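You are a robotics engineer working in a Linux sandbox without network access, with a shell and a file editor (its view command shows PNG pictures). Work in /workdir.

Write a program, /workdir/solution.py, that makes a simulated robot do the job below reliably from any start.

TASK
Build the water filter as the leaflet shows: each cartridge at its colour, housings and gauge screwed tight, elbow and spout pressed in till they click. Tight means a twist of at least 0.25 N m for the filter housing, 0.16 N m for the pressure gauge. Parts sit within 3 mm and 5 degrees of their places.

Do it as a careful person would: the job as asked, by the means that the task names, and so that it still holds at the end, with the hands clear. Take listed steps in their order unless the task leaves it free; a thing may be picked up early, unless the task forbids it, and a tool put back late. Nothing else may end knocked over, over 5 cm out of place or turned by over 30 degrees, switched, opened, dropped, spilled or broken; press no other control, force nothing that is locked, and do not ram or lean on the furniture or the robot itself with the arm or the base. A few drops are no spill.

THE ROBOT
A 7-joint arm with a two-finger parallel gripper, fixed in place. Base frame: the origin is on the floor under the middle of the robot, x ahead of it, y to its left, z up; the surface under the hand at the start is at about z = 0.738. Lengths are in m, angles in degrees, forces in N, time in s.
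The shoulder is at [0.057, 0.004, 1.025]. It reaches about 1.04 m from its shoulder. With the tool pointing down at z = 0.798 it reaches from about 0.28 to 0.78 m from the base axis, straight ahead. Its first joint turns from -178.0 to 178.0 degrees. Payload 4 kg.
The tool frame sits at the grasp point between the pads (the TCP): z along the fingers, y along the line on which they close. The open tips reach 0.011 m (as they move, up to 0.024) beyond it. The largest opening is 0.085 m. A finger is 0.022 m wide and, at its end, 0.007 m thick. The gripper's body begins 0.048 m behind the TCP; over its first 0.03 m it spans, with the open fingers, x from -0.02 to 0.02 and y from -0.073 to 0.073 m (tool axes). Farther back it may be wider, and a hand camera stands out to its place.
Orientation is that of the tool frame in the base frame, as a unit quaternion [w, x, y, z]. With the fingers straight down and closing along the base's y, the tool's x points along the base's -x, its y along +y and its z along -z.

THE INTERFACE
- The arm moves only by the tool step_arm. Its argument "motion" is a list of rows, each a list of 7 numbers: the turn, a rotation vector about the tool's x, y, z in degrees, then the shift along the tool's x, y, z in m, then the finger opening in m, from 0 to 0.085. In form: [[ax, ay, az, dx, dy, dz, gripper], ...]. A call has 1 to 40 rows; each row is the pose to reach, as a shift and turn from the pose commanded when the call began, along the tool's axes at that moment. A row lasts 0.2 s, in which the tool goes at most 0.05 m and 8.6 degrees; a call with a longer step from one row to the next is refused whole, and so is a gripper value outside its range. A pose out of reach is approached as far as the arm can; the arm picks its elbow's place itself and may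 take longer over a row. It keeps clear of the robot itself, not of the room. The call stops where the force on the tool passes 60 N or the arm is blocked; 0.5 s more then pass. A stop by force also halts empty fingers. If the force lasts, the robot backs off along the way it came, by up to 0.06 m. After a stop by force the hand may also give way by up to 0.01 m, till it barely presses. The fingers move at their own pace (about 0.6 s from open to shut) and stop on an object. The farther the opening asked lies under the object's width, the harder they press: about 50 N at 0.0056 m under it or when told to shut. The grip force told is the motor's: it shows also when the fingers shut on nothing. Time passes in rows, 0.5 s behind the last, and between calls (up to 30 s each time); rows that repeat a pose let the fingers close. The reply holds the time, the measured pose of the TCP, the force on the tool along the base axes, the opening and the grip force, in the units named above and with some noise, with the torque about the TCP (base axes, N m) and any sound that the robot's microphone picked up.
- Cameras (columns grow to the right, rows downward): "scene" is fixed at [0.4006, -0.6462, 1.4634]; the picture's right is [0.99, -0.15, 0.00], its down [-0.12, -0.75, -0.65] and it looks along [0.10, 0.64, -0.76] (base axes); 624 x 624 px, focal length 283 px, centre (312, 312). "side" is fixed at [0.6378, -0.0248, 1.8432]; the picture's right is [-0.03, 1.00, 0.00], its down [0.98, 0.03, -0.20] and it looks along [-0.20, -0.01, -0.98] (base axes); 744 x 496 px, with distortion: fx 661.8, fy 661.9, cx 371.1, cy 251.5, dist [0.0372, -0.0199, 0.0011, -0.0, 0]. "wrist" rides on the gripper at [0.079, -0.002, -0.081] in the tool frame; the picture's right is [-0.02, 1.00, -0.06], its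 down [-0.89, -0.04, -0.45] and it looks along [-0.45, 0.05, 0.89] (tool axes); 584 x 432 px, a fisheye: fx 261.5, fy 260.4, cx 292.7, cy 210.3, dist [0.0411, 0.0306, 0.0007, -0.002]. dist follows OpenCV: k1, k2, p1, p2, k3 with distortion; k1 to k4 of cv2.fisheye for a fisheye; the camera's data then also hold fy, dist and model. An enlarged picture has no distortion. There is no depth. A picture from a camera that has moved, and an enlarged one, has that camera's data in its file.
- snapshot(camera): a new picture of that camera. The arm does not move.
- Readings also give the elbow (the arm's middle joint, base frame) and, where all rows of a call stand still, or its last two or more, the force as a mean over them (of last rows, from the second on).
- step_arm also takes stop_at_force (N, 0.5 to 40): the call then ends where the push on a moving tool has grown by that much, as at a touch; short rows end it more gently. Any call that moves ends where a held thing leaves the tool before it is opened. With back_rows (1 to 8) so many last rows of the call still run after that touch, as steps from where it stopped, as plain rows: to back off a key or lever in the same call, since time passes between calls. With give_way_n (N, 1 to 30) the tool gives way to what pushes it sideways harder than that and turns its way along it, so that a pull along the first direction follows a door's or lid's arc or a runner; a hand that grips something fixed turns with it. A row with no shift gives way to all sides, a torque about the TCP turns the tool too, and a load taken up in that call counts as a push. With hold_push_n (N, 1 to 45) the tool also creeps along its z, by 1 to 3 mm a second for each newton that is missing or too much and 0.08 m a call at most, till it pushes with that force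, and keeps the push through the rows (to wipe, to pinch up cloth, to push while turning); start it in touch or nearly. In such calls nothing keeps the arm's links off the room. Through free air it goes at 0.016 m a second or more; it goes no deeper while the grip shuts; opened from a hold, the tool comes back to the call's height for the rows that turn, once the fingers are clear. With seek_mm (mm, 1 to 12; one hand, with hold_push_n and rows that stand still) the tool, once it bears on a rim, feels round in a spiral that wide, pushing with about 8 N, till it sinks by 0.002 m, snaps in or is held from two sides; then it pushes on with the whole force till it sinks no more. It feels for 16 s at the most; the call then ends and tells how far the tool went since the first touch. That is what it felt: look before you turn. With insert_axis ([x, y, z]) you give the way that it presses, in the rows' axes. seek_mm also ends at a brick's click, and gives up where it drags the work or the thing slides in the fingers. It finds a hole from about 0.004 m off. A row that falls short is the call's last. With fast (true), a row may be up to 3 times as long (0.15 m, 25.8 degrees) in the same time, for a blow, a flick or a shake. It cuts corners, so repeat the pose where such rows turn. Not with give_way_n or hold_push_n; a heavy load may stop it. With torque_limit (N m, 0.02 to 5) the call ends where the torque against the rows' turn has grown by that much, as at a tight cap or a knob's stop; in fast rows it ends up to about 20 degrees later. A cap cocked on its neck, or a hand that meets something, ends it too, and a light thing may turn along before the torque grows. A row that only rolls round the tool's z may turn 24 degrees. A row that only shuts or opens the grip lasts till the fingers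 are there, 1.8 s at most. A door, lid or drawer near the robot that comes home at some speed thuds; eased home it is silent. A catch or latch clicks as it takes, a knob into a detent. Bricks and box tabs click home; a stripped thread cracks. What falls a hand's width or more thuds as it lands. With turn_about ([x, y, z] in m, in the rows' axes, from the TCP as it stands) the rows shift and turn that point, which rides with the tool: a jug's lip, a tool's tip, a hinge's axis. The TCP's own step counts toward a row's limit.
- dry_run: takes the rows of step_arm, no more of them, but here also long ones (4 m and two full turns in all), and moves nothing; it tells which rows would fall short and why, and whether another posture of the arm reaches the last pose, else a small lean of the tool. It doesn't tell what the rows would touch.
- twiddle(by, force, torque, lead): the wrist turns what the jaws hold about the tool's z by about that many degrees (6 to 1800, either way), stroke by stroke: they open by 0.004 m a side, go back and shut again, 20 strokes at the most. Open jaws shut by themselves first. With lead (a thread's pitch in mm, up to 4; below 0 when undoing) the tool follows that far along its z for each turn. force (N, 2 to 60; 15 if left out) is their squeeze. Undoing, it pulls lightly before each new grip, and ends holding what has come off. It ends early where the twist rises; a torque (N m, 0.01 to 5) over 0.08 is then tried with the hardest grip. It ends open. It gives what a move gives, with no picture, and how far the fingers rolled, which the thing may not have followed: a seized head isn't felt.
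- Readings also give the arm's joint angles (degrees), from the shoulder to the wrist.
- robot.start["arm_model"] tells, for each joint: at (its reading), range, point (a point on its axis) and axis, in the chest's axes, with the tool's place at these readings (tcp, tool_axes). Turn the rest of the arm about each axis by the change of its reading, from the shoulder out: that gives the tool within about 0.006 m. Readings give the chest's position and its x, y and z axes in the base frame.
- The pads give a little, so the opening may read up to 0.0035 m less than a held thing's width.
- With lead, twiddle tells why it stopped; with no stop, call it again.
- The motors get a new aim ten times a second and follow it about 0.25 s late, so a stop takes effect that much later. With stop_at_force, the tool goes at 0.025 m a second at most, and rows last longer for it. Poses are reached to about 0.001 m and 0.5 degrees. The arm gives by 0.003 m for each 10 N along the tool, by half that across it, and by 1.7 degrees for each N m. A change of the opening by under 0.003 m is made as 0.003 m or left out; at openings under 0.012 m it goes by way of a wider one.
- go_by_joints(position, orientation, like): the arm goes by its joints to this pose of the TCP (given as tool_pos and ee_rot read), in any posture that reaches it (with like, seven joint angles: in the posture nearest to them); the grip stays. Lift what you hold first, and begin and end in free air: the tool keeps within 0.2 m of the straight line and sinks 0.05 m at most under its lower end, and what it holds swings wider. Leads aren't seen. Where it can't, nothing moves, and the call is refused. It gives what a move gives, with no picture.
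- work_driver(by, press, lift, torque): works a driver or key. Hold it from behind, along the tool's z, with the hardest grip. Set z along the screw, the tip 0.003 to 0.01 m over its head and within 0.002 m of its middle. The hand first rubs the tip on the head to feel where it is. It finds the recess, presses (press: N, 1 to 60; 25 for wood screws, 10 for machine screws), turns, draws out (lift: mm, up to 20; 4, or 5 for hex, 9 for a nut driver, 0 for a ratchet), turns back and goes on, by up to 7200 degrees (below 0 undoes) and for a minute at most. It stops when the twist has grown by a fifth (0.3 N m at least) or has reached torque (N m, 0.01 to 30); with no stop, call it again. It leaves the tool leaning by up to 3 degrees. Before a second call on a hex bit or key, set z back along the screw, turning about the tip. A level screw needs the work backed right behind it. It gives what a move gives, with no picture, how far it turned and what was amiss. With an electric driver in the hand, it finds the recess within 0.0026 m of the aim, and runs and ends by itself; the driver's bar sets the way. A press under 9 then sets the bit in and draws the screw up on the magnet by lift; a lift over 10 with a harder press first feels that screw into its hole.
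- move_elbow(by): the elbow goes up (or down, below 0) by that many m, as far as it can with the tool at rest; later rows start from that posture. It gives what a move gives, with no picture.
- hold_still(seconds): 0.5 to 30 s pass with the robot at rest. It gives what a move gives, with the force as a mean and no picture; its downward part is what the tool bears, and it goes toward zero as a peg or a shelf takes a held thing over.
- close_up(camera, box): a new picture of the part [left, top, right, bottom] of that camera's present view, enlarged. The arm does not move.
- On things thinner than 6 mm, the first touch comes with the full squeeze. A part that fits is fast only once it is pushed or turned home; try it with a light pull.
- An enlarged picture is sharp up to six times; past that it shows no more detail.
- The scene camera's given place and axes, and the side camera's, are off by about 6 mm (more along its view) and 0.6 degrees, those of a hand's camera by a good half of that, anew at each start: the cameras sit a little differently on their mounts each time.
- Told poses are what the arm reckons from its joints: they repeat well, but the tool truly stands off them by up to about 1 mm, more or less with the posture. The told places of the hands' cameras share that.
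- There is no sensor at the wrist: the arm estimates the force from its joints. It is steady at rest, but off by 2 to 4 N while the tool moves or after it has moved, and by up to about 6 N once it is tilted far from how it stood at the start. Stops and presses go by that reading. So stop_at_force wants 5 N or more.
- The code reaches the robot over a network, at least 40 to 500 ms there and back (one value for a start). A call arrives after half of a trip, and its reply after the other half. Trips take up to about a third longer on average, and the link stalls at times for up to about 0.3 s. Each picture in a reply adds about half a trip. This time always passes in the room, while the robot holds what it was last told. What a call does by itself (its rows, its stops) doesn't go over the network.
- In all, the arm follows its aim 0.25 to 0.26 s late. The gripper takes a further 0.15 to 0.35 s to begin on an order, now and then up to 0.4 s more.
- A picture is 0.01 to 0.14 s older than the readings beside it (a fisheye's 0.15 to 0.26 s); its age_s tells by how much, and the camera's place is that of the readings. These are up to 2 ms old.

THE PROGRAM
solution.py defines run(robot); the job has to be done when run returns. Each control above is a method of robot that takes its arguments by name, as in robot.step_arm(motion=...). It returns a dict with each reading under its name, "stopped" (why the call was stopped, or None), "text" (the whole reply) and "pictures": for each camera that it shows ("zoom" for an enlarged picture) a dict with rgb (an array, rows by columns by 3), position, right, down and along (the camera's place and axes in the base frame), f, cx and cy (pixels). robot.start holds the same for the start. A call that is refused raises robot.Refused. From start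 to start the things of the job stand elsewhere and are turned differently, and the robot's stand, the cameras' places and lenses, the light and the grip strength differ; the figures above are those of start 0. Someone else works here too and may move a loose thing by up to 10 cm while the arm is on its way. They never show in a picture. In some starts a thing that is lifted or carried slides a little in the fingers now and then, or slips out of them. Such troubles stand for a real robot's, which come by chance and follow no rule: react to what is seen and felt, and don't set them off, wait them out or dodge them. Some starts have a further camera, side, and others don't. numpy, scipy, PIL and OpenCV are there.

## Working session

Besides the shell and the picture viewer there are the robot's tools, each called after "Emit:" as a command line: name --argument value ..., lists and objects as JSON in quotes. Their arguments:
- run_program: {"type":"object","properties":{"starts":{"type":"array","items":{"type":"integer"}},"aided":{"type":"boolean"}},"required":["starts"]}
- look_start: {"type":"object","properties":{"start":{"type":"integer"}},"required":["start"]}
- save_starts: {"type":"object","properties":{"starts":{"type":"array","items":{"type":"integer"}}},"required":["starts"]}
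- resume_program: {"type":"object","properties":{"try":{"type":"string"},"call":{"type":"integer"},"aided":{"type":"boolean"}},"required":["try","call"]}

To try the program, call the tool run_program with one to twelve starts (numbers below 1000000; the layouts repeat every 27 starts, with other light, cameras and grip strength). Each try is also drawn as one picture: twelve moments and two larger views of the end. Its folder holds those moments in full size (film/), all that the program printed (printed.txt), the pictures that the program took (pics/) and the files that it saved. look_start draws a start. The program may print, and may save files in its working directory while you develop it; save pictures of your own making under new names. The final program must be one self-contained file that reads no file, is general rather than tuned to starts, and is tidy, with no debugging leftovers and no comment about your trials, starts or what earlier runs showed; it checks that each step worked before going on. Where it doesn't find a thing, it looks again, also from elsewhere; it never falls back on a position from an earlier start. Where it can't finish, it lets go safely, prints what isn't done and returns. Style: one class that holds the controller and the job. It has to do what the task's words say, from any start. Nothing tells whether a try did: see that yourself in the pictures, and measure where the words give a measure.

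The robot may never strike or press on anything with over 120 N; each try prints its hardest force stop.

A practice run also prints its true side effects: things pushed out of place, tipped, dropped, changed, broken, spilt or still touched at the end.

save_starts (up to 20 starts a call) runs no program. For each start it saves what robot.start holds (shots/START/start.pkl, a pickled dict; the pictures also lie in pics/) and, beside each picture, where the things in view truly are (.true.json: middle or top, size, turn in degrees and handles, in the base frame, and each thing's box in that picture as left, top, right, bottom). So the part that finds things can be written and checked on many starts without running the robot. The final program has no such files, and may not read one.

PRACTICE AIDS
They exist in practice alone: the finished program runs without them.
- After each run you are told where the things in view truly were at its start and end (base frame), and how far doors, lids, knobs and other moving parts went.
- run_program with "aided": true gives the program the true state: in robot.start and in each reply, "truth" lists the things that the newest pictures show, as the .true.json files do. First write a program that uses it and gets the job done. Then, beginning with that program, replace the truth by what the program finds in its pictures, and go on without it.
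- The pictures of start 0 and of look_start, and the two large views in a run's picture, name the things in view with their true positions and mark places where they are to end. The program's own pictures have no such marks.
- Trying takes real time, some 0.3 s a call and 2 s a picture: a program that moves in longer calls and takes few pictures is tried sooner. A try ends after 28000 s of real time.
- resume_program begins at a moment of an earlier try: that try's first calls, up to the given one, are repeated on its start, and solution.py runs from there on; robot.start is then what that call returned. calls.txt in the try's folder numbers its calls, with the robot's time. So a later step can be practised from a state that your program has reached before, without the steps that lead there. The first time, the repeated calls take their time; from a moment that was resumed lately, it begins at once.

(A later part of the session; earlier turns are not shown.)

```bash
cd /workdir && sed -n 420,918p src/d_job.py | head -c 29500
```

```text
        def loose_fits(guesses, reaches):
            fits = [fit(views, guess, (4, 0.7, 4, 1 + 7 * axis[0], 8, 5), reaches, others, pads) for guess in guesses]
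            return sorted(fits, key=merit, reverse=True)

        best = fit(views, load, (0.8, 0.7, 0.7, 0.8, 2, 3), (4, 3, 2, 1.5, 1), others, pads)
        if best.score < 0.75:
            guesses = [changed(load, pose=pads @ turn(axis, swivel) @ shift(slide * MM) @ inverse(pads) @ load.pose)
                       for slide, swivel in product(box((-12, -5, 0, 5, 12), [0], (0, 10)), (0, -10, 10, -25, 25))]
            slid = loose_fits(loose_fits(guesses, (7, 5, 3, 2))[:8], (4, 3, 2, 1.5, 1))[0]
            way, sight = pads[:3, :3] @ slip(slid)[:3, 3], unit((pads - views[0].pose)[:3, 3])
            if merit(slid) > best.score + 0.1:
                best = changed(slid, pose=shift(-0.7 * (norm(way) < 7 * MM) * (way @ sight) * sight) @ slid.pose)
        if best.score > 0.3:
            self.held.pose = inverse(self.tool) @ best.pose

    # ------------------------------------------------------------------ choosing grips and places

    def free_spots(self):
        """A few places on the table with much room round them."""
        spots = np.array([(x, y, self.table + 0.015) for x in np.arange(0.2, 0.8, 0.02) for y in np.arange(-0.6, 0.8, 0.02)
                          if self.depth_in_area((x, y)) > 0.04])
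        room = np.min([distance_to(thing, spots) for thing in self.obstacles()], axis=0)
        merit = np.minimum(room, 0.13) - 0.3 * abs(norm((spots - SHOULDER)[:, :2]) - 0.58)
        chosen = []
        for index in np.argsort(-merit):
            if all(norm(spots[index] - other) > 0.12 for other, _ in chosen) and len(chosen) < 3:
                chosen.append((spots[index], room[index]))
        return chosen

    def seat_berth(self, seat):
        """A berth says where a part is put down, how high a rim stands there, and from how high it is lowered.

        Elbow and spout are let go a little early, lest they click before they are turned the right way.
        """
        rim = self.spot_on(self.base, seat.at, PORT_TOP)[2, 3]
        foot = SEATED[seat.kind][0] + 4 * (seat.kind not in ROUND)
        above = SEATED["cartridge"][0] + 115 if seat.kind == "housing" else PORT_TOP + 28
        return Record(pose=self.spot_on(self.base, seat.at, foot), rim=rim, cost=0, seat=seat,
                      hover=self.spot_on(self.base, seat.at, above)[2, 3])

    def side_berths(self, part):
        """Places where a part can wait for a better grip."""
        berths = []
        for block, at in product(self.things_of("block"), BLOCK_HOLES if part.kind in STEMS else ()):
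            mouth = self.spot_on(block, at, BLOCK_TOP)[:3, 3]
            if all(distance_to(other, mouth + 0.015 * Z) > 0.03 for other in self.obstacles(but=block)):
                berths.append(Record(pose=self.spot_on(block, at, BLOCK_TOP - STEMS[part.kind]), rim=mouth[2],
                                     hover=mouth[2] + 0.028, cost=5, seat=None))
        for (spot, room), attitude in product(self.free_spots(), attitudes(part.kind)):
            upright = attitude[2, 2] > 0.9
            if room > part.shape.radius + 0.005 and attitude[2, 2] > -0.9 and not (upright and part.kind in STEMS):
                for yaw in (0,) if upright else range(-90, 91, 30):
                    inward = turn(Z, heading(SHOULDER - spot) + yaw - heading(attitude[:, 2]))
                    lying = resting(part.kind, inward @ attitude, self.table, part.scale)
                    pose = shift((spot - middle_of(lying)) * (1, 1, 0)) @ lying.pose
                    berths.append(Record(pose=pose, rim=self.table, hover=pose[2, 3] + 0.03, seat=None,
                                         cost=8 - 3 * attitude[2, 2] + abs(yaw) / 90))
        return berths

    def tool_at(self, berth, local, width, bearing):
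        """The tool's poses over a berth and in it, where the part sinks until it or the fingers come to rest."""
        tool = berth.pose @ turn(Z, bearing - heading(local[:, 1])) @ local
        short = max(0, berth.rim + 1.2 * MM - apply(tool, pad_points(width))[:, 2].min())
        return shift((berth.hover - berth.pose[2, 3]) * Z) @ tool, shift(short * Z) @ tool

    def plan_put(self, part, local, width, berths, limit=np.inf):
        """The cheapest way, under a limit, to put down a part on which the tool has the pose `local`."""
        best, spheres = Record(cost=limit), self.hand(width + 0.01)
        for berth, bearing in product(berths, range(0, 360, 15)):
            spin = abs(wrap(bearing - heading(local[:, 1]))) * (part.kind not in ROUND)
            if part.kind not in ROUND and berth.pose[2, 2] < 0.9:
                bearing, spin = bearing + heading(local[:, 1]), 360 * bearing
            if berth.cost >= best.cost or spin > (90 if part.kind == "spout" else 180):
                continue
            over, tool = self.tool_at(berth, local, width, bearing)
            poses = [over, (over + tool) / 2, tool, tool @ shift(-STAND_OFF * Z)]
            cost = berth.cost + slant(tool) + spin / 150
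            if tool[2, 2] < 0.1 and abs(tool[2, 1]) < 0.2 + 0.3 * bool(berth.seat) and cost < best.cost:
                joints, effort = easiest_posture(poses)
                if cost + effort < best.cost:
                    cost += effort + crowding(spheres, poses, self.obstacles(but=part), self.table)
                    best = Record(cost=cost, berth=berth, bearing=bearing, joints=joints) if cost < best.cost else best
        return best

    def plan_take(self, part, grip):
        """Adds to a grip the tool's pose, the opening, the posture to come from and the cost."""
        grip.tool = part.pose @ grip.local
        felt = 3 * MM if part.kind == "ring" else 0
        way_in = [grip.tool @ shift(-back * Z) for back in (STAND_OFF, 0.025, 0.012, felt)]
        grip.joints, effort = easiest_posture([way_in[0], grip.tool, shift(0.03 * Z) @ grip.tool])
        grip.cost += effort + 1.5 * self.failed_grips.count(grip.family)
        if grip.cost < np.inf:
            others, spares = self.obstacles(but=part), [(0.007, 0.7)] + [(0.014, 0)] * (part.kind != "ring")
            cost, grip.opening = min((crowding(self.hand(grip.width + spare), way_in, others, self.table) + extra,
                                      grip.width + spare) for spare, extra in spares)
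            grip.cost += cost + slant(grip.tool) + 3.5 * hides_own_foot(part, apply(grip.local, self.camera[:3, 3]))
            own = clearances(self.hand(grip.width + 3 * MM), way_in, [part], 0).min()
            if part.kind != "ring" and own < -0.5 * MM:
                grip.cost = np.inf
        return grip

    def plan_transfer(self, part, berths):
        """The cheapest grip by which a part can be both taken and put down in one of the berths."""
        best, tried = Record(cost=np.inf), set()
        for grip in sorted((self.plan_take(part, grip) for grip in grips_on(part, self.table)), key=lambda g: g.cost):
            family = grip.family if part.kind in ROUND else id(grip)
            if grip.cost < best.cost and family not in tried:
                tried.add(family)
                grip.cost += self.plan_put(part, grip.local, grip.width, berths, best.cost).cost
                best = grip if grip.cost < best.cost else best
        return best

    def plan_twist(self, part, turns):
        """The grip from above that turns a seated part farthest toward one of the given turns (degrees, upward axis)."""
        options = []
        for grip in grips_on(part, self.table):
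            from_above = angle(grip.local[:3, 2], -Z) < (1 if part.kind in ROUND else 31)
            if from_above and self.plan_take(part, grip).cost < np.inf:
                for wanted in turns:
                    angles = np.linspace(0, wanted, int(abs(wanted) / 10) + 2)
                    poses = [part.pose @ turn(Z, degrees) @ shift(-4 * MM * Z) @ grip.local for degrees in angles]
                    room = clearances(self.hand(grip.opening), poses, self.obstacles(but=part), self.table).min(0)
                    count = min(len(follow(grip.joints, poses)), np.argmin(np.r_[room, 0] > MM))
                    if count > 1:
                        reached = angles[count - 1]
                        effort = strain(follow(grip.joints, poses[:count])[-1])
                        options.append(changed(grip, turn=reached, cost=grip.cost + effort + abs(wanted - reached) / 10
                                               + 3 * (reached != wanted) + abs(wanted) / 180))
        if not options:
            raise RuntimeError(f"there is no room to turn the {part.kind}")
        return min(options, key=lambda option: option.cost)

    def escapes(self, part):
        """The level shifts by which a part can slide to where it has more room, each with a cost."""
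        skin, others, shifts = apply(part.pose, part.shape.skin[::3]), self.obstacles(but=part), []
        column = np.vstack([skin, skin + 0.06 * Z, skin + 0.12 * Z])

        def room(points):
            return min(0.07, *(distance_to(other, points).min() for other in others))

        for way in CIRCLE[::2]:
            for length in np.arange(0.015, 0.155, 0.015):
                if room(skin + length * way) < min(0, room(skin)) - 3 * MM:
                    break
                end = middle_of(part) + length * way
                outside = max(0, -self.depth_in_area(end), norm((end - SHOULDER)[:2]) - 0.67)
                shifts.append((10 * length + 150 * outside - 100 * room(column + length * way), length, way))
        return sorted(shifts, key=lambda option: option[0])

    def plan_push(self, part):
        """The cheapest stroke of the shut finger tips that pushes a part into the open."""
        best, spheres, skin, middle = Record(cost=np.inf), self.hand(0), apply(part.pose, part.shape.skin), middle_of(part)
        leans = [turn(axis, lean) for lean in (0, 25, 45) for axis in (CIRCLE[::6] if lean else [X])]
        heights = (0, max(middle[2] - 6 * MM, self.table + 1.5 * MM)), (1.5, skin[:, 2].max() - 4 * MM)
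        for (cost, length, way), (extra, height) in product(self.escapes(part), heights):
            tips = np.r_[middle[:2], height] + (((skin - middle) @ way).min() - 0.017) * way
            for lean, roll in product(leans, (0, 90, 180, 270)):
                start = shift(tips) @ turn(Z, heading(way)) @ lean @ turn(Z, roll) @ HAND_DOWN @ shift(-tip_reach(0) * Z)
                start[2, 3] += height - apply(start, pad_points(0))[:, 2].min()
                if cost + extra + slant(start) < best.cost:
                    poses = [start @ shift(-STAND_OFF * Z), *(shift(far * way) @ start for far in np.linspace(0, length + 0.008, 6))]
                    joints, effort = easiest_posture(poses)
                    if effort < np.inf and crowding(spheres, poses[:2], [part], self.table) + crowding(
                            spheres, poses, self.obstacles(but=part), self.table) < 1.5:
                        best = Record(cost=cost + extra + slant(start), joints=joints, start=start, end=poses[-1], shift=length * way)
        return best

    # ------------------------------------------------------------------ handling

    def reach_for(self, part, grip):
        """Brings the open fingers round a part, checking on the way that it is still there.

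        A ring is so thin that the tips are left pressing lightly on what it lies on.
        """
        self.grip_family = grip.family
        self.set_fingers(max(grip.opening, 0.03))
        self.travel(grip.joints)
        before = part.pose
        if not self.glance(part, (2, 2, 0.5, 0.3, 0.3, 2)).seen:
            raise RuntimeError(f"the {part.kind} has moved")
        if part.kind in ROUND:
            part.pose = part.pose @ turn(Z, -rotation_vector(inverse(before) @ part.pose)[2])
        tool = part.pose @ grip.local
        self.opening = grip.opening
        self.move(tool @ shift(-(STAND_OFF - 5 * MM) * Z))
        touched = self.feel(tool @ shift(2.2 * MM * (part.kind == "ring") * Z))
        if self.short_of(tool) > 2.5 * MM:
            raise RuntimeError(f"the fingers met something on their way to the {part.kind}")
        if touched:
            self.move(tool @ shift((MM * (2 if part.kind == "ring" else -0.7) - self.short_of(tool)) * Z))

    def shut_on(self, part, grip):
        self.set_fingers(0)
        if not grip.width * 0.75 - 2 * MM < self.gap < grip.width + 4 * MM:
            raise RuntimeError(f"the fingers missed the {part.kind}")

    def take(self, part, grip):
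        self.reach_for(part, grip)
        self.shut_on(part, grip)
        self.things = [thing for thing in self.things if thing is not part]
        self.held = changed(part, pose=inverse(grip.local), width=grip.width)
        self.move(shift(0.035 * Z) @ self.tool, pace=0.008)
        self.measure_load()

    def release(self):
        """Stops pushing, opens the fingers a little and draws them back."""
        self.held = None
        if norm(self.way_to(self.tool)[3:]) > 2 * MM:
            self.move(self.tool)
        self.set_fingers(max(self.gap + 0.01, 0.014))
        self.move(self.aim @ shift(-STAND_OFF * Z), pace=0.01)

    def hover(self, berths):
        """Carries the held part over the best berth until it and the base are seen to be as planned."""
        looked = False
        for _ in range(5):
            plan = self.plan_put(self.held, inverse(self.held.pose), self.held.width, berths())
            if plan.cost == np.inf:
                break
            self.travel(plan.joints)
            seat = plan.berth.seat
            if seat and self.base_has_moved() and not looked:
                looked = self.find_base()
                continue
            self.measure_load()
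            berth = self.seat_berth(seat) if seat else plan.berth
            over, tool = self.tool_at(berth, inverse(self.held.pose), self.held.width, plan.bearing)
            if norm(self.way_to(over)[:3]) < 6 and norm(self.way_to(over)[3:]) < 0.012:
                self.align(over)
                return berth, tool
        raise RuntimeError(f"the {self.held.kind} can't be put down as it is held")

    def lower(self, berth, tool):
        """Lowers the held part into a berth, dabbing round in rings where it catches; tells whether it went in."""
        over, short = self.aim, None
        for offset in MM * np.vstack([0 * Z, 1.5 * CIRCLE[::8], 3 * CIRCLE[::4], 4.5 * CIRCLE[::3]]):
            if short:
                self.move(shift(offset + (short + 3 * MM) * Z) @ tool)
            self.feel(shift(offset - 2 * MM * Z) @ tool)
            short = self.tool[2, 3] - tool[2, 3]
            if short < 4 * MM or berth.rim == self.table:
                self.move(shift(offset + (short + 0.4 * MM) * Z) @ tool)
                return True
        self.move(over)
        return False

    def put(self, berths):
        """Puts the held part down in the best of the berths and lets go; gives the part as it is then."""
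        for _ in range(2):
            berth, tool = self.hover(berths)
            if self.lower(berth, tool):
                break
            self.find_base()
        else:
            raise RuntimeError(f"the {self.held.kind} doesn't go in")
        part = self.load()
        part.pose[2, 3] = berth.pose[2, 3]
        self.things.append(part)
        self.release()
        seen = part.kind in ("cartridge", *TWIST) and self.glance(part, (1.5, 1.5, 1, 1.5, 1.5, 15), least=SURE).seen
        if not (seen and berth.seat and self.sits_in(berth.seat, part)):
            self.examine(part)
        return part

    def offset_from(self, seat, part):
        """How far a part is from home: sideways and upward (mm), and its lean and turn (degrees)."""
        local = inverse(self.spot_on(self.base, seat.at, SEATED[seat.kind][1])) @ part.pose
        return Record(aside=norm(local[:2, 3]) / MM, above=local[2, 3] / MM, lean=angle(local[:3, 2], Z),
                      turn=heading(local[:, 0]) * (part.kind not in ROUND))

    def sits_in(self, seat, part):
        off, (first, home) = self.offset_from(seat, part), SEATED[seat.kind]
        if first == home:
            return off.aside < 4.5 and off.above < 4 and off.lean < 7
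        return off.aside < 8 and off.above < first - home + 6 and off.lean < 20

    def thumb_on(self, ring, seat):
        """Wipes the high side of a ring that has caught on its boss off the rim, with the shut finger tips."""
        outward = -unit(ring.pose[:3, 2] * (1, 1, 0))
        tips = self.spot_on(self.base, seat.at, PORT_TOP)[:3, 3] + 0.021 * ring.scale * outward
        tools = [shift(tips + tip_reach(0) * Z) @ turn(Z, heading(outward) + roll) @ HAND_DOWN for roll in (90, -90)]
        (joints, cost), tool = min(((easiest_posture([shift(0.025 * Z) @ tool, tool]), tool) for tool in tools),
                                   key=lambda option: option[0][1])
        if cost == np.inf:
            raise RuntimeError("the ring is out of reach")
        self.set_fingers(0)
        self.travel(joints)
        self.feel(shift(-1.5 * MM * Z) @ tool)
        self.move(shift(0.012 * outward - 1.5 * MM * Z) @ tool, pace=1.5 * MM)
        self.feel(shift(0.012 * outward - 0.011 * Z) @ tool)
        self.move(shift(0.016 * outward + 0.04 * Z) @ tool, pace=0.01)
        ring.pose = self.seat_berth(seat).pose
        self.examine(ring)

    def push_clear(self, part):
        """Pushes a part that the fingers can't get round away from what stands beside it."""
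        stroke = self.plan_push(part)
        if part.score < SURE or stroke.cost == np.inf:
            raise RuntimeError(f"the {part.kind} can't be gripped where it lies")
        self.set_fingers(0)
        self.travel(stroke.joints)
        if self.feel(stroke.start):
            raise RuntimeError(f"the fingers met something on their way to the {part.kind}")
        self.feel(stroke.end)
        part.pose = shift(stroke.shift + (self.tool - stroke.end)[:3, 3]) @ part.pose
        self.move(shift(-4 * MM * unit(stroke.shift)) @ self.aim @ shift(-STAND_OFF * Z), pace=0.01)
        self.examine(part)

    def roll(self, degrees, pace, **options):
        """Rolls the tool about its axis; tells whether that was stopped."""
        count = min(40, int(abs(degrees) / pace) + 1)
        return self.step(np.linspace(0, (0, 0, degrees, 0, 0, 0), count + 1)[1:], **options)

    def tighten(self, twist):
        """Turns on in small steps, for as long as the twist, measured at rest, is under the one asked for."""
        for _ in range(10):
            self.roll(1.5, 1)
            if self.reading["torque"][2] > twist:
                return

    def screw(self, part):
        """Screws a seated part down, stroke by stroke, until the twist that letting go takes away is enough."""
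        grip = self.plan_twist(part, [-220])
        self.reach_for(part, grip)
        start, turned, (enough, aimed) = self.aim, 0, TWIST[part.kind]
        while turned < 2000:
            self.shut_on(part, grip)
            stopped = self.roll(-grip.turn, 8, hold_push_n=5, torque_limit=aimed)
            if stopped:
                self.tighten(aimed)
            loaded = self.reading["torque"][2]
            rolled, height = (heading((inverse(start) @ self.tool)[:, 0]) + 10) % 360 - 10, self.tool[2, 3] - start[2, 3]
            self.set_fingers(grip.width + 0.008)
            if stopped and loaded - self.reading["torque"][2] > enough:
                self.release()
                return
            aimed = TWIST[part.kind][1] + stopped * max(0, self.reading["torque"][2])
            turned += max(rolled, 30)
            self.roll(-rolled, 23)
            self.align(shift(height * Z) @ start)
        raise RuntimeError(f"the {part.kind} doesn't get tight")

    def orient(self, part, seat):
        """Turns a seated part the right way, measuring it anew after every larger turn, and ends holding it."""
        for _ in range(6):
            self.check_base()
            off = self.offset_from(seat, part).turn
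            grip = self.plan_twist(part, [-off, 360 * np.sign(off) - off] if part.kind == "elbow" else [-off])
            self.reach_for(part, grip)
            self.shut_on(part, grip)
            height = (self.offset_from(seat, part).above + 1) * MM
            upright = self.spot_on(self.base, seat.at, SEATED[seat.kind][1]) @ shift(height * Z)
            for degrees in np.linspace(off, off + grip.turn, int(abs(grip.turn) / 30) + 2)[1:]:
                self.move(upright @ turn(Z, degrees) @ grip.local)
            if abs(off) < 6 and abs(off + grip.turn) < 1:
                return
            part.pose = upright @ turn(Z, off + grip.turn)
            self.release()
            self.examine(part)
        raise RuntimeError(f"the {part.kind} can't be turned the right way")

    def press(self, part, seat):
        """Presses a seated part straight down, ever harder, until it clicks."""
        self.orient(part, seat)
        self.pause()
        idle = np.array(self.reading["force"])
        for _ in range(30):
            push = self.reading["force"] - idle
            if "snap" in self.sounds or norm(self.reading["force"]) > 54:
                break
            way = MM * np.r_[np.clip(0.1 * push[:2], -1, 1), -2 if push[2] < 40 else -1.2]
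            if self.step([np.r_[0, 0, 0, way @ self.aim[:3, :3]]]):
                break
        self.release()
        if "snap" not in self.sounds:
            raise RuntimeError(f"the {part.kind} didn't click")

    # ------------------------------------------------------------------ the steps

    def seat_for(self, part):
        """The open seat that a part sits in, or else the next one that it belongs in."""
        seats = self.open_seats(part.kind)
        if part.kind == "cartridge":
            return min(seats, key=lambda seat: norm(seat.colour - part.colour))
        return next((seat for seat in seats if self.offset_from(seat, part).aside < 30), seats[0])

    def rank(self, part):
        """Parts that lie on the base come first, being in the others' way; then those that are easiest to get at."""
        on_base = distance_to(self.base, (*middle_of(part)[:2], self.table + 0.02)) < 0
        cost = 0 if on_base else self.plan_transfer(part, [self.seat_berth(self.seat_for(part))]).cost
        return part.score < SEEN, cost

    def mount_next(self, kind):
        """Takes a part to its seat, by way of other places if it needs another grip, and makes it fast."""
        parts = self.things_of(kind)
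        if not parts:
            raise RuntimeError(f"no {kind} is in sight")
        part = parts[0] if len(parts) == 1 else min(parts, key=self.rank)
        self.examine(part)
        seat = self.seat_for(part)

        def berths():
            return [self.seat_berth(seat), *self.side_berths(part)]

        for _ in range(7):
            if self.sits_in(seat, part):
                break
            if kind == "ring" and self.offset_from(seat, part).aside < 6:
                self.thumb_on(part, seat)
                continue
            grip = self.plan_transfer(part, berths())
            if grip.cost == np.inf:
                self.push_clear(part)
                continue
            self.take(part, grip)
            part = self.put(berths)
        else:
            raise RuntimeError(f"the {kind} doesn't stay in its seat")
        if kind in TWIST:
            self.screw(part)
        elif kind in PORTS and "snap" not in self.sounds:
            self.press(part, seat)
        self.confirm(part, seat)

    def confirm(self, part, seat):
        """Checks that a part is home, and from then on counts it as a piece of the base."""
        if part.kind not in ("ring", "cartridge"):
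            part.pose = self.spot_on(self.base, seat.at, SEATED[seat.kind][1])
            self.examine(part)
            self.check_base()
            off = self.offset_from(seat, part)
            if max(off.aside, abs(off.above)) > 3 or off.lean > 5 or abs(off.turn) > 3.5:
                raise RuntimeError(f"the {part.kind} isn't home")
        seat.part = inverse(self.base.pose) @ part.pose
        self.things = [thing for thing in self.things if thing is not part]
        size = MM * self.base.scale
        mounted = [(None, apply(seat.part, corners * size) / size)
                   for seat in self.seats if seat.part is not None for _, corners in SHAPES[seat.kind]]
        self.base.shape = make_shape(SHAPES["base"] + mounted, self.base.scale)

    def attempt(self, action, *arguments):
        """Runs an action; tells whether it went through."""
        try:
            action(*arguments)
        except (RuntimeError, self.robot.Refused) as trouble:
            print(f"Setback: {trouble}")
            return False
        return True

    def lay_aside(self):
        """Lays the held part on a free piece of the table, however it is held."""
        spot = self.free_spots()[0][0]
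        over = shift(spot + 0.16 * Z) @ turn(Z, heading(spot - SHOULDER)) @ turn(X, 180)
        joints, cost = easiest_posture([over])
        if cost < np.inf:
            self.attempt(self.travel, joints)
        self.feel(shift(-0.165 * Z) @ self.aim)
        self.release()

    def let_go(self):
        """Leaves the hand empty and above things; a part that it carries is first set down."""
        self.attempt(self.pause)
        if self.held:
            self.attempt(self.put, lambda: self.side_berths(self.held))
        if self.held:
            self.attempt(self.lay_aside)
        if self.held or clearances(self.hand(self.gap), [self.tool], self.obstacles(), self.table).min() < 0.012:
            self.release()
        if self.tool[2, 3] < self.table + 0.22:
            self.travel(raised(self.joints, 0.1))

    def go_home(self):
        """Takes the hand high over the table, with the elbow up."""
        home = shift((0.42, 0, self.table + 0.41))
        if self.base:
            self.travel(easiest_posture([home @ turn(X, 180)])[0])
        else:
            self.move(shift(home[:3, 3] - self.tool[:3, 3]) @ self.tool, pace=0.04)
            self.swing(easiest_posture([home @ turn(X, 180)])[0])

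    def build(self):
        self.attempt(self.go_home)
        going_well = False
        for kind in PARTS:
            self.sounds = ""
            while self.open_seats(kind) and len(self.failed_grips) < 6:
                going_well = (going_well or self.attempt(self.survey)) and self.attempt(self.mount_next, kind)
                self.failed_grips = [] if going_well else [*self.failed_grips, self.grip_family]
                self.grip_family = None
                if not going_well:
                    self.attempt(self.let_go)
        self.attempt(self.go_home)
        missing = [seat.kind for seat in self.seats if seat.part is None]
        print(f"Not done: {', '.join(missing)}" if missing else "The filter is built.")


def run(robot):
    FilterBuilder(robot).build()
```

```bash
cd /workdir && cat src/c_plan.py
```

```text
# ---------------------------------------------------------------------------------------------- reaching

UPPER_ARM, FOREARM, WRIST_TO_TCP = 0.4208, 0.3144, 0.3097
JOINT_LIMITS = np.array([(-93, 93), (-10, 120), (-65, 65), (14, 140), (-166, 166), (-112, 112), (-166, 166)])
LEVERS = np.array([3, 3, 2, 2, 1.5, 1.5, 0.5])  # roughly how far each joint moves the hand, one against the other
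HAND_DOWN = turn(Y, 180)
ROOMY = 0.03
WORK_RADIUS = 0.85  # farther from the shoulder than this, there may be walls and things that aren't modelled


def pinch(leans, contact, past, width, bearings=None, across=Y):
    """A kind of grip, in the part's frame and in mm.

    The fingers close `across` the part at the point `contact`, where it has that `width`, and their tips reach `past`
    it. The hand may lean about the closing line, and stand at the `bearings` round the part's axis (None for any).
    """
    frame = turn(unit(np.cross(Y, across)), angle(Y, across))
    return [Record(frame=frame @ turn(Y, lean), contact=np.array(contact), past=past, width=width, bearings=bearings,
                   cost=min(angle(across, Y) / 10, 1.5)) for lean in leans]


GRIPS = {
    "ring": [grip for tilt in (0, -25, 25) for grip in pinch([0], (0, 25.5, 2), 1.8, 7, across=turn(X, tilt)[:3, 1])],
    "cartridge": pinch(range(0, 91, 15), 85 * Z, 9, 37) + pinch((105, 120, 135), 50 * Z, 9, 37),
    "housing": pinch([0], 105 * Z, 12, 53.6) + pinch((20, 35, 45, 60, 75, 90), 92 * Z, 10, 53.6)
    + pinch((105, 120, 135), 55 * Z, 10, 53.6),
    "gauge": pinch((0, 180), 31 * Z, 5, 40) + pinch(range(15, 91, 15), 31 * Z, 7, 40)
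    + pinch([120], 24 * Z, 6.5, 40) + pinch((135, 150), 21.5 * Z, 10.5, 40),
    "elbow": pinch(range(-30, 31, 15), (4, 0, 33), 8, 17.5, range(-22, 23, 11))
    + pinch([45], 11 * Z, 0, 17.5) + pinch([60], 14.5 * Z, 2.5, 17.5) + pinch((75, 90), 16.5 * Z, 5, 17.5)
    + pinch(range(60, 136, 15), 22 * Z, 4, 17.5)
    + [grip for x in (-5, 0, 6) for grip in pinch((-9, 9, 171, 189), (x, 0, 22.3), 6, 44.6, [0], across=Z)]
    + [grip for z in (29, 34.5, 40) for grip in pinch((-90, 90), (-11.5, 0, z), 6, 40.7, [0], across=X)],
    "spout": pinch((0, 25), 124 * Z, 10, 9, (-90, 90)) + pinch([50], 95 * Z, 8, 9)
    + pinch([45], 38 * Z, 0, 18) + pinch([60], 40 * Z, 3, 18) + pinch((90, 120), 42 * Z, 5, 18),
}


def tool_pose(joints):
    a, b, c, d, e, f, g = joints
    return (shift(SHOULDER) @ turn(Z, a) @ turn(Y, b) @ turn(Z, -c) @ shift(UPPER_ARM * Z) @ turn(Y, d) @ turn(Z, -e)
            @ shift(FOREARM * Z) @ turn(Y, f) @ turn(Z, 180 - g) @ shift(WRIST_TO_TCP * Z))


def postures(tool):
    """Joint angles, with the elbow up or nearly so, that put the tool at a pose."""
    wrist = apply(tool, -WRIST_TO_TCP * Z) - SHOULDER
    span, along = norm(wrist), unit(wrist)
    if not 0.2 < span < UPPER_ARM + FOREARM:
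        return []
    foot = (span ** 2 + UPPER_ARM ** 2 - FOREARM ** 2) / (2 * span)
    rise = np.sqrt(UPPER_ARM ** 2 - foot ** 2) * unit(Z - along * along[2])
    found = []
    for swivel in (0, -25, 25):
        elbow = foot * along + apply(turn(along, swivel), rise)
        a, b, d = heading(elbow), angle(elbow, Z), angle(elbow, wrist - elbow)
        upper = turn(Z, a) @ turn(Y, b)
        c = heading(upper[:3, :3].T @ (wrist - elbow))
        hand = (upper @ turn(Z, c) @ turn(Y, d))[:3, :3].T @ tool[:3, :3]
        found += [(a, b, -c, d, -heading(side * hand[:, 2]), side * angle(hand[:, 2], Z), heading(side * hand[2]))
                  for side in (1, -1)]
    return [joints for joints in np.array(found) if np.all((JOINT_LIMITS[:, 0] < joints) & (joints < JOINT_LIMITS[:, 1]))]


def strain(joints):
    """How awkward a posture is: elbow swung aside, wrist twisted, joints near their limits."""
    margins = abs(JOINT_LIMITS - joints[:, None]).min(1)
    return abs(joints) @ (0, 0, 0.015, 0, 0.003, 0, 0.002) + np.exp(-margins / 8).sum()


def follow(joints, poses):
    """The postures that carry on from one through nearby poses, as far as there are any."""
    chain = [joints]
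    for pose in poses:
        nearest = min(postures(pose), key=lambda other: norm(other - chain[-1]), default=None)
        if nearest is None or abs(nearest - chain[-1]).max() > 45:
            break
        chain.append(nearest)
    return chain[1:]


def easiest_posture(poses):
    """The posture at the first pose from which the others are reached most easily, and its strain."""
    chains = [[joints, *follow(joints, poses[1:])] for joints in postures(poses[0])]
    return min(((chain[0], max(map(strain, chain))) for chain in chains if len(chain) == len(poses)),
               key=lambda option: option[1], default=(None, np.inf))


def raised(joints, height):
    """A posture like this one with the tool higher up; where the arm is too short for that, the shoulder lifts it."""
    if height <= 0:
        return joints
    straight_up = follow(joints, [shift(part * Z) @ tool_pose(joints) for part in (height / 2, height)])
    return straight_up[1] if len(straight_up) == 2 else raised(joints, height - 0.04) - (0, 3, 0, 0, 0, 0, 0)


def halfway(start, end):
    """A posture about midway between two, in which the wrist isn't stretched straight."""
    return max((start + share * (end - start) for share in (0.5, 0.35, 0.65)), key=lambda joints: min(abs(joints[5]), 20))


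def hops(start, end):
    """Cuts a move by the joints into pieces in which the tool neither dips nor swings wide."""
    track = np.array([tool_pose(joints)[:3, 3] for joints in np.linspace(start, end, 9)])
    dip = track[[0, -1], 2].min() - track[:, 2].min()
    if dip < 0.02 and norm(track - np.linspace(track[0], track[-1], 9)).max() < 0.13:
        return [end]
    return hops(start, halfway(start, end)) + hops(halfway(start, end), end)


def waypoints(start, goal):
    """Postures that a path may lead through, each with a toll: over the ends, drawn in, and scattered round the ends."""
    middle, dice = halfway(start, goal), np.random.default_rng(0)
    points = [(np.r_[middle[0], shoulder, 0, 100, middle[4:]], 100 - shoulder) for shoulder in (32, 12)]
    for end in (start, goal):
        points += [(raised(end, height), 100 * height) for height in (0.05, 0.1, 0.16, 0.23, 0.32)]
        points += [(joints, 30) for joints in follow(end, [tool_pose(end) @ shift(-0.06 * Z)])]
        points += [((end + spread * dice.normal((0, -1, 0, 0, 0, 0, 0))).clip(*JOINT_LIMITS.T), 150)
                   for spread in np.geomspace(2, 30, 25)]
    return points


def find_path(start, goal, is_clear):
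    """The legs of the shortest chain of postures that are all clear, or None; legs are only tested when they are wanted."""
    passable = [(joints, toll) for joints, toll in waypoints(start, goal) if is_clear(joints, joints)]
    nodes, tolls = map(np.array, zip((start, 1), (goal, 1), *passable))
    lengths = norm((nodes - nodes[:, None]) * LEVERS / 3) + tolls
    while True:
        before, chain = dijkstra(lengths, indices=0, return_predecessors=True)[1], [1]
        if before[1] < 0:
            return None
        while chain[0]:
            chain.insert(0, before[chain[0]])
        blocked = next(((a, b) for a, b in zip(chain, chain[1:]) if not is_clear(nodes[a], nodes[b])), None)
        if blocked is None:
            return list(zip(nodes[chain], nodes[chain[1:]]))
        lengths[blocked] = np.inf


def outreach(spheres, poses):
    """How far from the shoulder's upright axis the spheres get."""
    return max((norm((apply(pose, spheres[:, :3]) - SHOULDER)[:, :2]) + spheres[:, 3]).max() for pose in poses)


def pad_points(gap):
    """Points on both finger pads, in the tool frame."""
    ys = [side * (gap / 2 / MM + depth) for side in (1, -1) for depth in (0, 7.5)]
    return box((-11, -5.5, 0, 5.5, 11), ys, tip_reach(gap) / MM - np.arange(0, 38, 6)) * MM


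def hand_spheres(gap, camera):
    """The hand, its camera and the wrist as rows of x, y, z and radius in the tool frame."""
    half, tip = gap / 2 / MM, tip_reach(gap) / MM
    joint = (half + 26, tip - 50)
    links = [(8, np.linspace((half + 6, tip - 34), joint, 3)), (8, np.linspace(joint, (61, -75), 5)),
             (8, np.linspace((62, -85), (35, -90), 3)), (14, np.linspace((half + 8, tip - 46), (13, -80), 4))]
    fingers = [(front * x, side * y, z, 8) for x, line in links for y, z in line for front in (1, -1) for side in (1, -1)]
    body = [(0, 15, -78, 24), (0, -15, -78, 24), (0, 0, -112, 44), (0, 0, -140, 46), (0, 0, -310, 60),
            *[(0, 0, z, 52) for z in range(-175, -300, -30)], *[(68, y, -147, 24) for y in (-30, 0, 30)],
            (55, 0, -110, 22), (*camera / MM, 30)]
    return np.vstack([np.pad(pad_points(gap), ((0, 0), (0, 1))), np.array(fingers + body) * MM])


def clearances(spheres, poses, obstacles, table):
    """The least distance of the spheres, at each pose (columns), from the table and each obstacle (rows)."""
    points = np.array([apply(pose, spheres[:, :3]) for pose in poses])
    radii = np.broadcast_to(spheres[:, 3], points.shape[:2])
    rows = [(points[..., 2] - radii - table).min(1)]
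    for thing in obstacles:
        room = (abs(apply(inverse(thing.pose), points) - thing.shape.middle) - thing.shape.half).max(-1) - radii
        near = room < ROOMY
        if near.any():
            room[near] = distance_to(thing, points[near]) - radii[near]
        rows.append(room.min(1))
    return np.minimum(rows, ROOMY)


def crowding(spheres, poses, obstacles, table):
    """A cost that grows as the spheres come near things and is infinite where they touch."""
    room = clearances(spheres, poses, obstacles, table).min(1)
    return np.inf if room.min() < 0.3 * MM else 2 * np.exp(-room[1:] / 0.005).sum()


def grips_on(part, table):
    """All ways to take the part, each with the tool's pose in the part's frame."""
    upward = heading(part.pose[2, :3])
    for (index, style), roll in product(enumerate(GRIPS[part.kind]), (0, 180)):
        width = style.width * MM * part.scale
        for bearing in style.bearings or upward + np.arange(0, 360, 15):
            local = (turn(Z, bearing) @ shift(style.contact * MM * part.scale) @ style.frame @ HAND_DOWN @ turn(Z, roll)
                     @ shift((style.past * MM - tip_reach(width)) * Z))
            tool = part.pose @ local
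            askew = abs(tool[2, 1]) - 0.4 * (part.kind == "ring")
            if tool[2, 2] < -0.2 and askew < 0.3:
                too_deep = max(0, table + 0.8 * MM - apply(tool, pad_points(width))[:, 2].min()) / -tool[2, 2]
                if too_deep < 4 * MM:
                    yield Record(local=local @ shift(-too_deep * Z), width=width, family=(index, roll),
                                 cost=style.cost + too_deep / 0.005 + 4 * (askew > 0.2))


def hides_own_foot(part, eye):
    """Whether, from an eye in the part's frame, its foot lies behind the rest of it."""
    if part.kind == "spout":
        return angle(eye[:2], -Y[:2]) < 25
    return part.kind in ("cartridge", "housing") and norm(eye[:2]) < 0.055


def slant(tool):
    """A cost for the tool's lean from straight down."""
    return (angle(tool[:3, 2], -Z) / 60) ** 2
```

```bash
cd /workdir && cat lg; cat ev; cat ed.py; cat dev/tail.py; ls runs | tail -12
```

```text
#!/bin/bash
# lg START [all|from to]
case $1 in *_*) d=/workdir/runs/$1;; *) d=$(dirname $(ls /workdir/runs/*_start$1/log.txt | tail -1));; esac
if [ -z "$2" ]; then grep -v '     \.' $d/log.txt | cut -c1-330; else awk -v a=$2 -v b=$3 '$1+0>=a && $1+0<=b' $d/log.txt | sed 's/  */ /g; s/stop_at_force/saf/' | cut -c1-230; fi
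#!/bin/bash
# ev STARTS : only the notable events
for s in "$@"; do echo "#### $s"; ./lg $s | grep -v ' plan \|== next\| stock \|calibrate\|CONFIRM.*True\| twist \| colour \|ODD ring' | awk '/#[0-9]+ (refit|load|exam)/{split($0,a,"sc "); if (a[2]+0>=0.55) next} {print}' | sed 's/  */ /g; s/f mount_next mount_next//; s/RuntimeError: //; s/go_by_joints it found no way there; nothing moved//' | cut -c1-220; done
# rep(file_letter, old, new) ; fn(file_letter, name, new_text) replaces a whole def
import glob,re
def _p(l): return glob.glob(f'/workdir/src/{l}_*.py')[0] if len(l)==1 else l
def rep(l,a,b,n=1):
    s=open(_p(l)).read();assert s.count(a)>=1 and (n==0 or s.count(a)==n),(s.count(a),a);open(_p(l),'w').write(s.replace(a,b))
def fn(l,name,text):
    s=open(_p(l)).read();m=re.search(rf'^( *)def {name}\(.*\n(?:(?:\1 +.*)?\n)*',s,re.M);old=m.group(0)
    open(_p(l),'w').write(s[:m.start()]+(text.strip('\n')+old[len(old.rstrip('\n')):] if text else '')+s[m.end():])


# ---- dev logging
import pickle,time,traceback
LOG=open('log.txt','w');OV=[];FITS=[];DEV=Record(truth=[],job=None,n=0)
np.set_printoptions(precision=1,suppress=True,linewidth=200,floatmode='fixed')
def log(*a): print(f"{DEV.job.reading['time_s']:6.1f}" if DEV.job else '',*a,file=LOG,flush=True)
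class Spy:
    def __init__(s,r): s._r=r;s.start=r.start;s.Refused=r.Refused
    def __getattr__(s,n):
        def f(**k):
            try: r=getattr(s._r,n)(**k)
            except s.Refused as e: log('   REFUSED',n,e,k.get('like') and np.array(k['like']));raise
            if r.get('truth') and n in('snapshot','close_up'): DEV.truth=r['truth']
            if n in('snapshot','close_up'): DEV.n+=1;DEV.raw=next(iter(r['pictures'].values()))
            elif n!='hold_still' or r.get('heard'):
                m=k.get('motion');o={a:b for a,b in k.items() if a not in('motion','position','orientation','like')}
                print(f"{r['time_s']:6.1f}     .{n[:4]}",(np.array(m[-1])*[1,1,1,1e3,1e3,1e3,1e3]) if m else np.array(r['joint angles']).astype(int),o or '','p',np.array(r['tool_pos'])*1e3,'F',np.array(r['force']),'Tz',r['torque'][2],'g',round(r['finger_gap']*1e3,1),'HEARD '+str(r['heard']) if r.get('heard') else '',('STOP '+r['stopped'][:60]) if r['stopped'] else '','SHORT' if 'out of reach' in r['text'] else '',file=LOG,flush=True)
            return r
        return f
_mv=make_view
def make_view(p,tool,gap,*a):
    v=_mv(p,tool,gap,*a);v.raw=p;v.n=DEV.n;v.tool=tool;v.gap=gap;v.truth=DEV.truth;return v
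def terr(t):
    c=[x for x in DEV.truth if t.kind in x['name']]
    if not c: return ''
    x=min(c,key=lambda x:norm(middle_of(t)-x['centre']));m=middle_of(t) if t.kind!='base' else apply(t.pose,Z*.0298*t.scale)
    return f"err {(m-x['centre'])*1e3} tilt {angle(t.pose[:3,2],Z):.1f}/{x['tilt']}"+(f" yaw {heading(t.pose[:,0]):.1f}/{x['yaw']}" if t.kind not in ROUND else '')
def overlay(view,t,others,text,crop=260):
    P=project(view,apply(t.pose,t.shape.skin)).clip(0,view.free.shape[::-1]);c=(P.min(0)+P.max(0))/2;h=max(np.ptp(P,axis=0).max()*.62,20);o=c-h;k=crop/(2*h)
    im=cv2.warpAffine(cv2.GaussianBlur(view.raw['rgb'],(0,0),max(.3,.35/k)),np.array([[k,0,-o[0]*k],[0,k,-o[1]*k]]),(crop,crop),flags=cv2.INTER_CUBIC)
    m=match_edges(view,t,.0015,others)
    if m:
        for p,off,s in zip(project(view,apply(t.pose,m.points)),m.offset,m.strength):
            cv2.circle(im,tuple(((p-o)*k*8).astype(int).tolist()),6,(0,255,0) if s*np.exp(-.5*(off/max(.6,.0005/m.size))**2)>.4 else (255,0,255),-1,cv2.LINE_AA,3)
    for w,col in((3,(0,0,0)),(1,(255,255,0))): cv2.putText(im,f'{len(OV)} {text}',(3,14),0,.45,col,w)
    OV.append(cv2.imencode('.jpg',im)[1]);return len(OV)-1
def slim(t): return (t.kind,t.pose.copy(),t.scale)
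def rec(tag,views,before,after,others):
    sc=fit(views,after,(1,1,1,1,1,1),(),others).score;d=inverse(before.pose)@after.pose
    i=[overlay(v,after,others,f'{tag} {sc:.2f}') for v in views][0]
    FITS.append(dict(i=i,tag=tag,views=[(v.n,v.pose,v.tool,v.gap) for v in views],before=slim(before),after=slim(after),others=[slim(o) for o in others],seats=[(s.kind,s.part) for s in DEV.job.seats],truth=DEV.truth))
    log(f'  #{i} {tag} {after.kind} sc {sc:.2f} moved',(middle_of(after)-middle_of(before))*1e3,rotation_vector(d),terr(after))
class Dev(FilterBuilder):
    def picture(s,*a,**k):
        s.lastview=super().picture(*a,**k);return s.lastview
    def glance(s,thing,*a,**k):
        b=changed(thing);ok=super().glance(thing,*a,**k);rec('refit' if ok.seen else 'FAILED' if ok.in_view else 'HIDDEN',[s.lastview],b,thing,s.obstacles(but=thing)+([s.load()] if s.held else []));return ok
    def measure_load(s,*a,**k):
        b=s.held.pose;r=super().measure_load(*a,**k);rec('load',[s.lastview],changed(s.held,pose=s.tool@b),s.load(),[]);return r
    def look_round(s,*a,**k):
        s.lastviews=super().look_round(*a,**k);return s.lastviews
    def examine(s,part):
        b=changed(part);s.lastviews=None;tag='NOTFOUND'
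        try: super().examine(part);tag='exam'
        finally: s.lastviews and rec(tag,s.lastviews,b,part,s.obstacles(but=part))
    def calibrate(s,v):
        super().calibrate(v);log('calibrate',len(v),f'{s.base.score:.2f} s {s.base.scale:.3f}',s.mount[:3,3]*1e3,rotation_vector(s.mount)*10,terr(s.base))
    def take_stock(s,views,*a,**k):
        s.dump('prestock');FITS[-1].update(views=[(v.n,v.pose,v.tool,v.gap) for v in views],truth=[x for v in views for x in v.truth])
        t=time.process_time();super().take_stock(views,*a,**k);log('stock',f'{time.process_time()-t:.0f}s',' '.join(f'{t.kind[:4]}:{t.hint:.2f}/{t.score:.2f}@{(middle_of(t)*1e3).astype(int)}t{angle(t.pose[:3,2],Z):.0f}' for t in s.things));s.dump('stock')
    def plan_transfer(s,part,berths):
        t=time.process_time();g=super().plan_transfer(part,berths);log(' plan',part.kind,len(berths),f'{g.cost:.1f}',(g.family,round(angle(g.local[:3,2],-Z))) if g.cost<np.inf else '',f'{time.process_time()-t:.1f}s');return g
    def plan_push(s,part):
        s.dump('push');t=time.process_time();g=super().plan_push(part);log(' PUSH',part.kind,f'{g.cost:.1f}',(g.shift*1e3,g.start[:3,2],g.joints.astype(int)) if g.cost<np.inf else '',f'{time.process_time()-t:.1f}s');return g
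    def plan_twist(s,part,turns):
        s.dump('twist');t=time.process_time();g=super().plan_twist(part,turns);log(' twist',part.kind,np.array(turns),f'{g.turn:.0f} cost {g.cost:.1f}',g.family,g.joints.astype(int),f'{time.process_time()-t:.1f}s');return g
    def dump(s,tag): FITS.append(dict(tag=tag,t=s.reading['time_s'],things=[slim(t) for t in s.obstacles()],seats=[(x.kind,x.part) for x in s.seats],camera=s.camera,table=s.table,area=s.table_area,last=s.last_held_at,fails=list(s.failed_grips),reading={k:v for k,v in s.reading.items() if k not in('pictures','truth')}))
    def confirm(s,part,seat):
        try: super().confirm(part,seat)
        finally: log('CONFIRM',part.kind,seat.at,{k:round(float(v),1) for k,v in vars(s.offset_from(seat,part)).items()},seat.part is not None)
    def attempt(s,action,*a):
        def f():
            try: action(*a)
            except (RuntimeError,s.robot.Refused):
                log('SETBACK',traceback.format_exc().splitlines()[-1],'<',' '.join(l.split()[-1] for l in traceback.format_exc().splitlines() if l.startswith('  File')));s.dump('setback')
                DEV.setbacks=getattr(DEV,'setbacks',0)+1
                if DEV.setbacks>MAXSET: raise SystemError('enough')
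                raise
        return super().attempt(f)
    def odd_guesses(s,kind,*a):
        t=time.process_time();g=super().odd_guesses(kind,*a);log(' ODD',kind,a[-2]*1e3,round(a[-1],2),f'{time.process_time()-t:.0f}s');return g
    def seat_for(s,part):
        if part.kind=='cartridge' and part.colour is not getattr(DEV,'col',None): DEV.col=part.colour;log(' colour',part.colour*10,[x.colour*10 for x in s.open_seats('cartridge')])
        return super().seat_for(part)
    def mount_next(s,kind):
        if kind==STOP: raise SystemError('stop')
        log('== next',kind);s.dump('next');super().mount_next(kind)
def run(robot):
    j=DEV.job=Dev(Spy(robot))
    j.seats=[x for i,x in enumerate(j.seats) if i not in SKIP]
    try: j.build()
    except SystemError as e: print(e)
    except Exception: log(traceback.format_exc());print(traceback.format_exc()[-600:])
    finally: pickle.dump((OV,FITS),open('dev.pkl','wb'));log('end cpu',round(time.process_time()))
025_start62
025_start64
025_start65
025_start68
026_start31
026_start36
026_start39
026_start45
026_start46
026_start48
026_start49
026_start50
```

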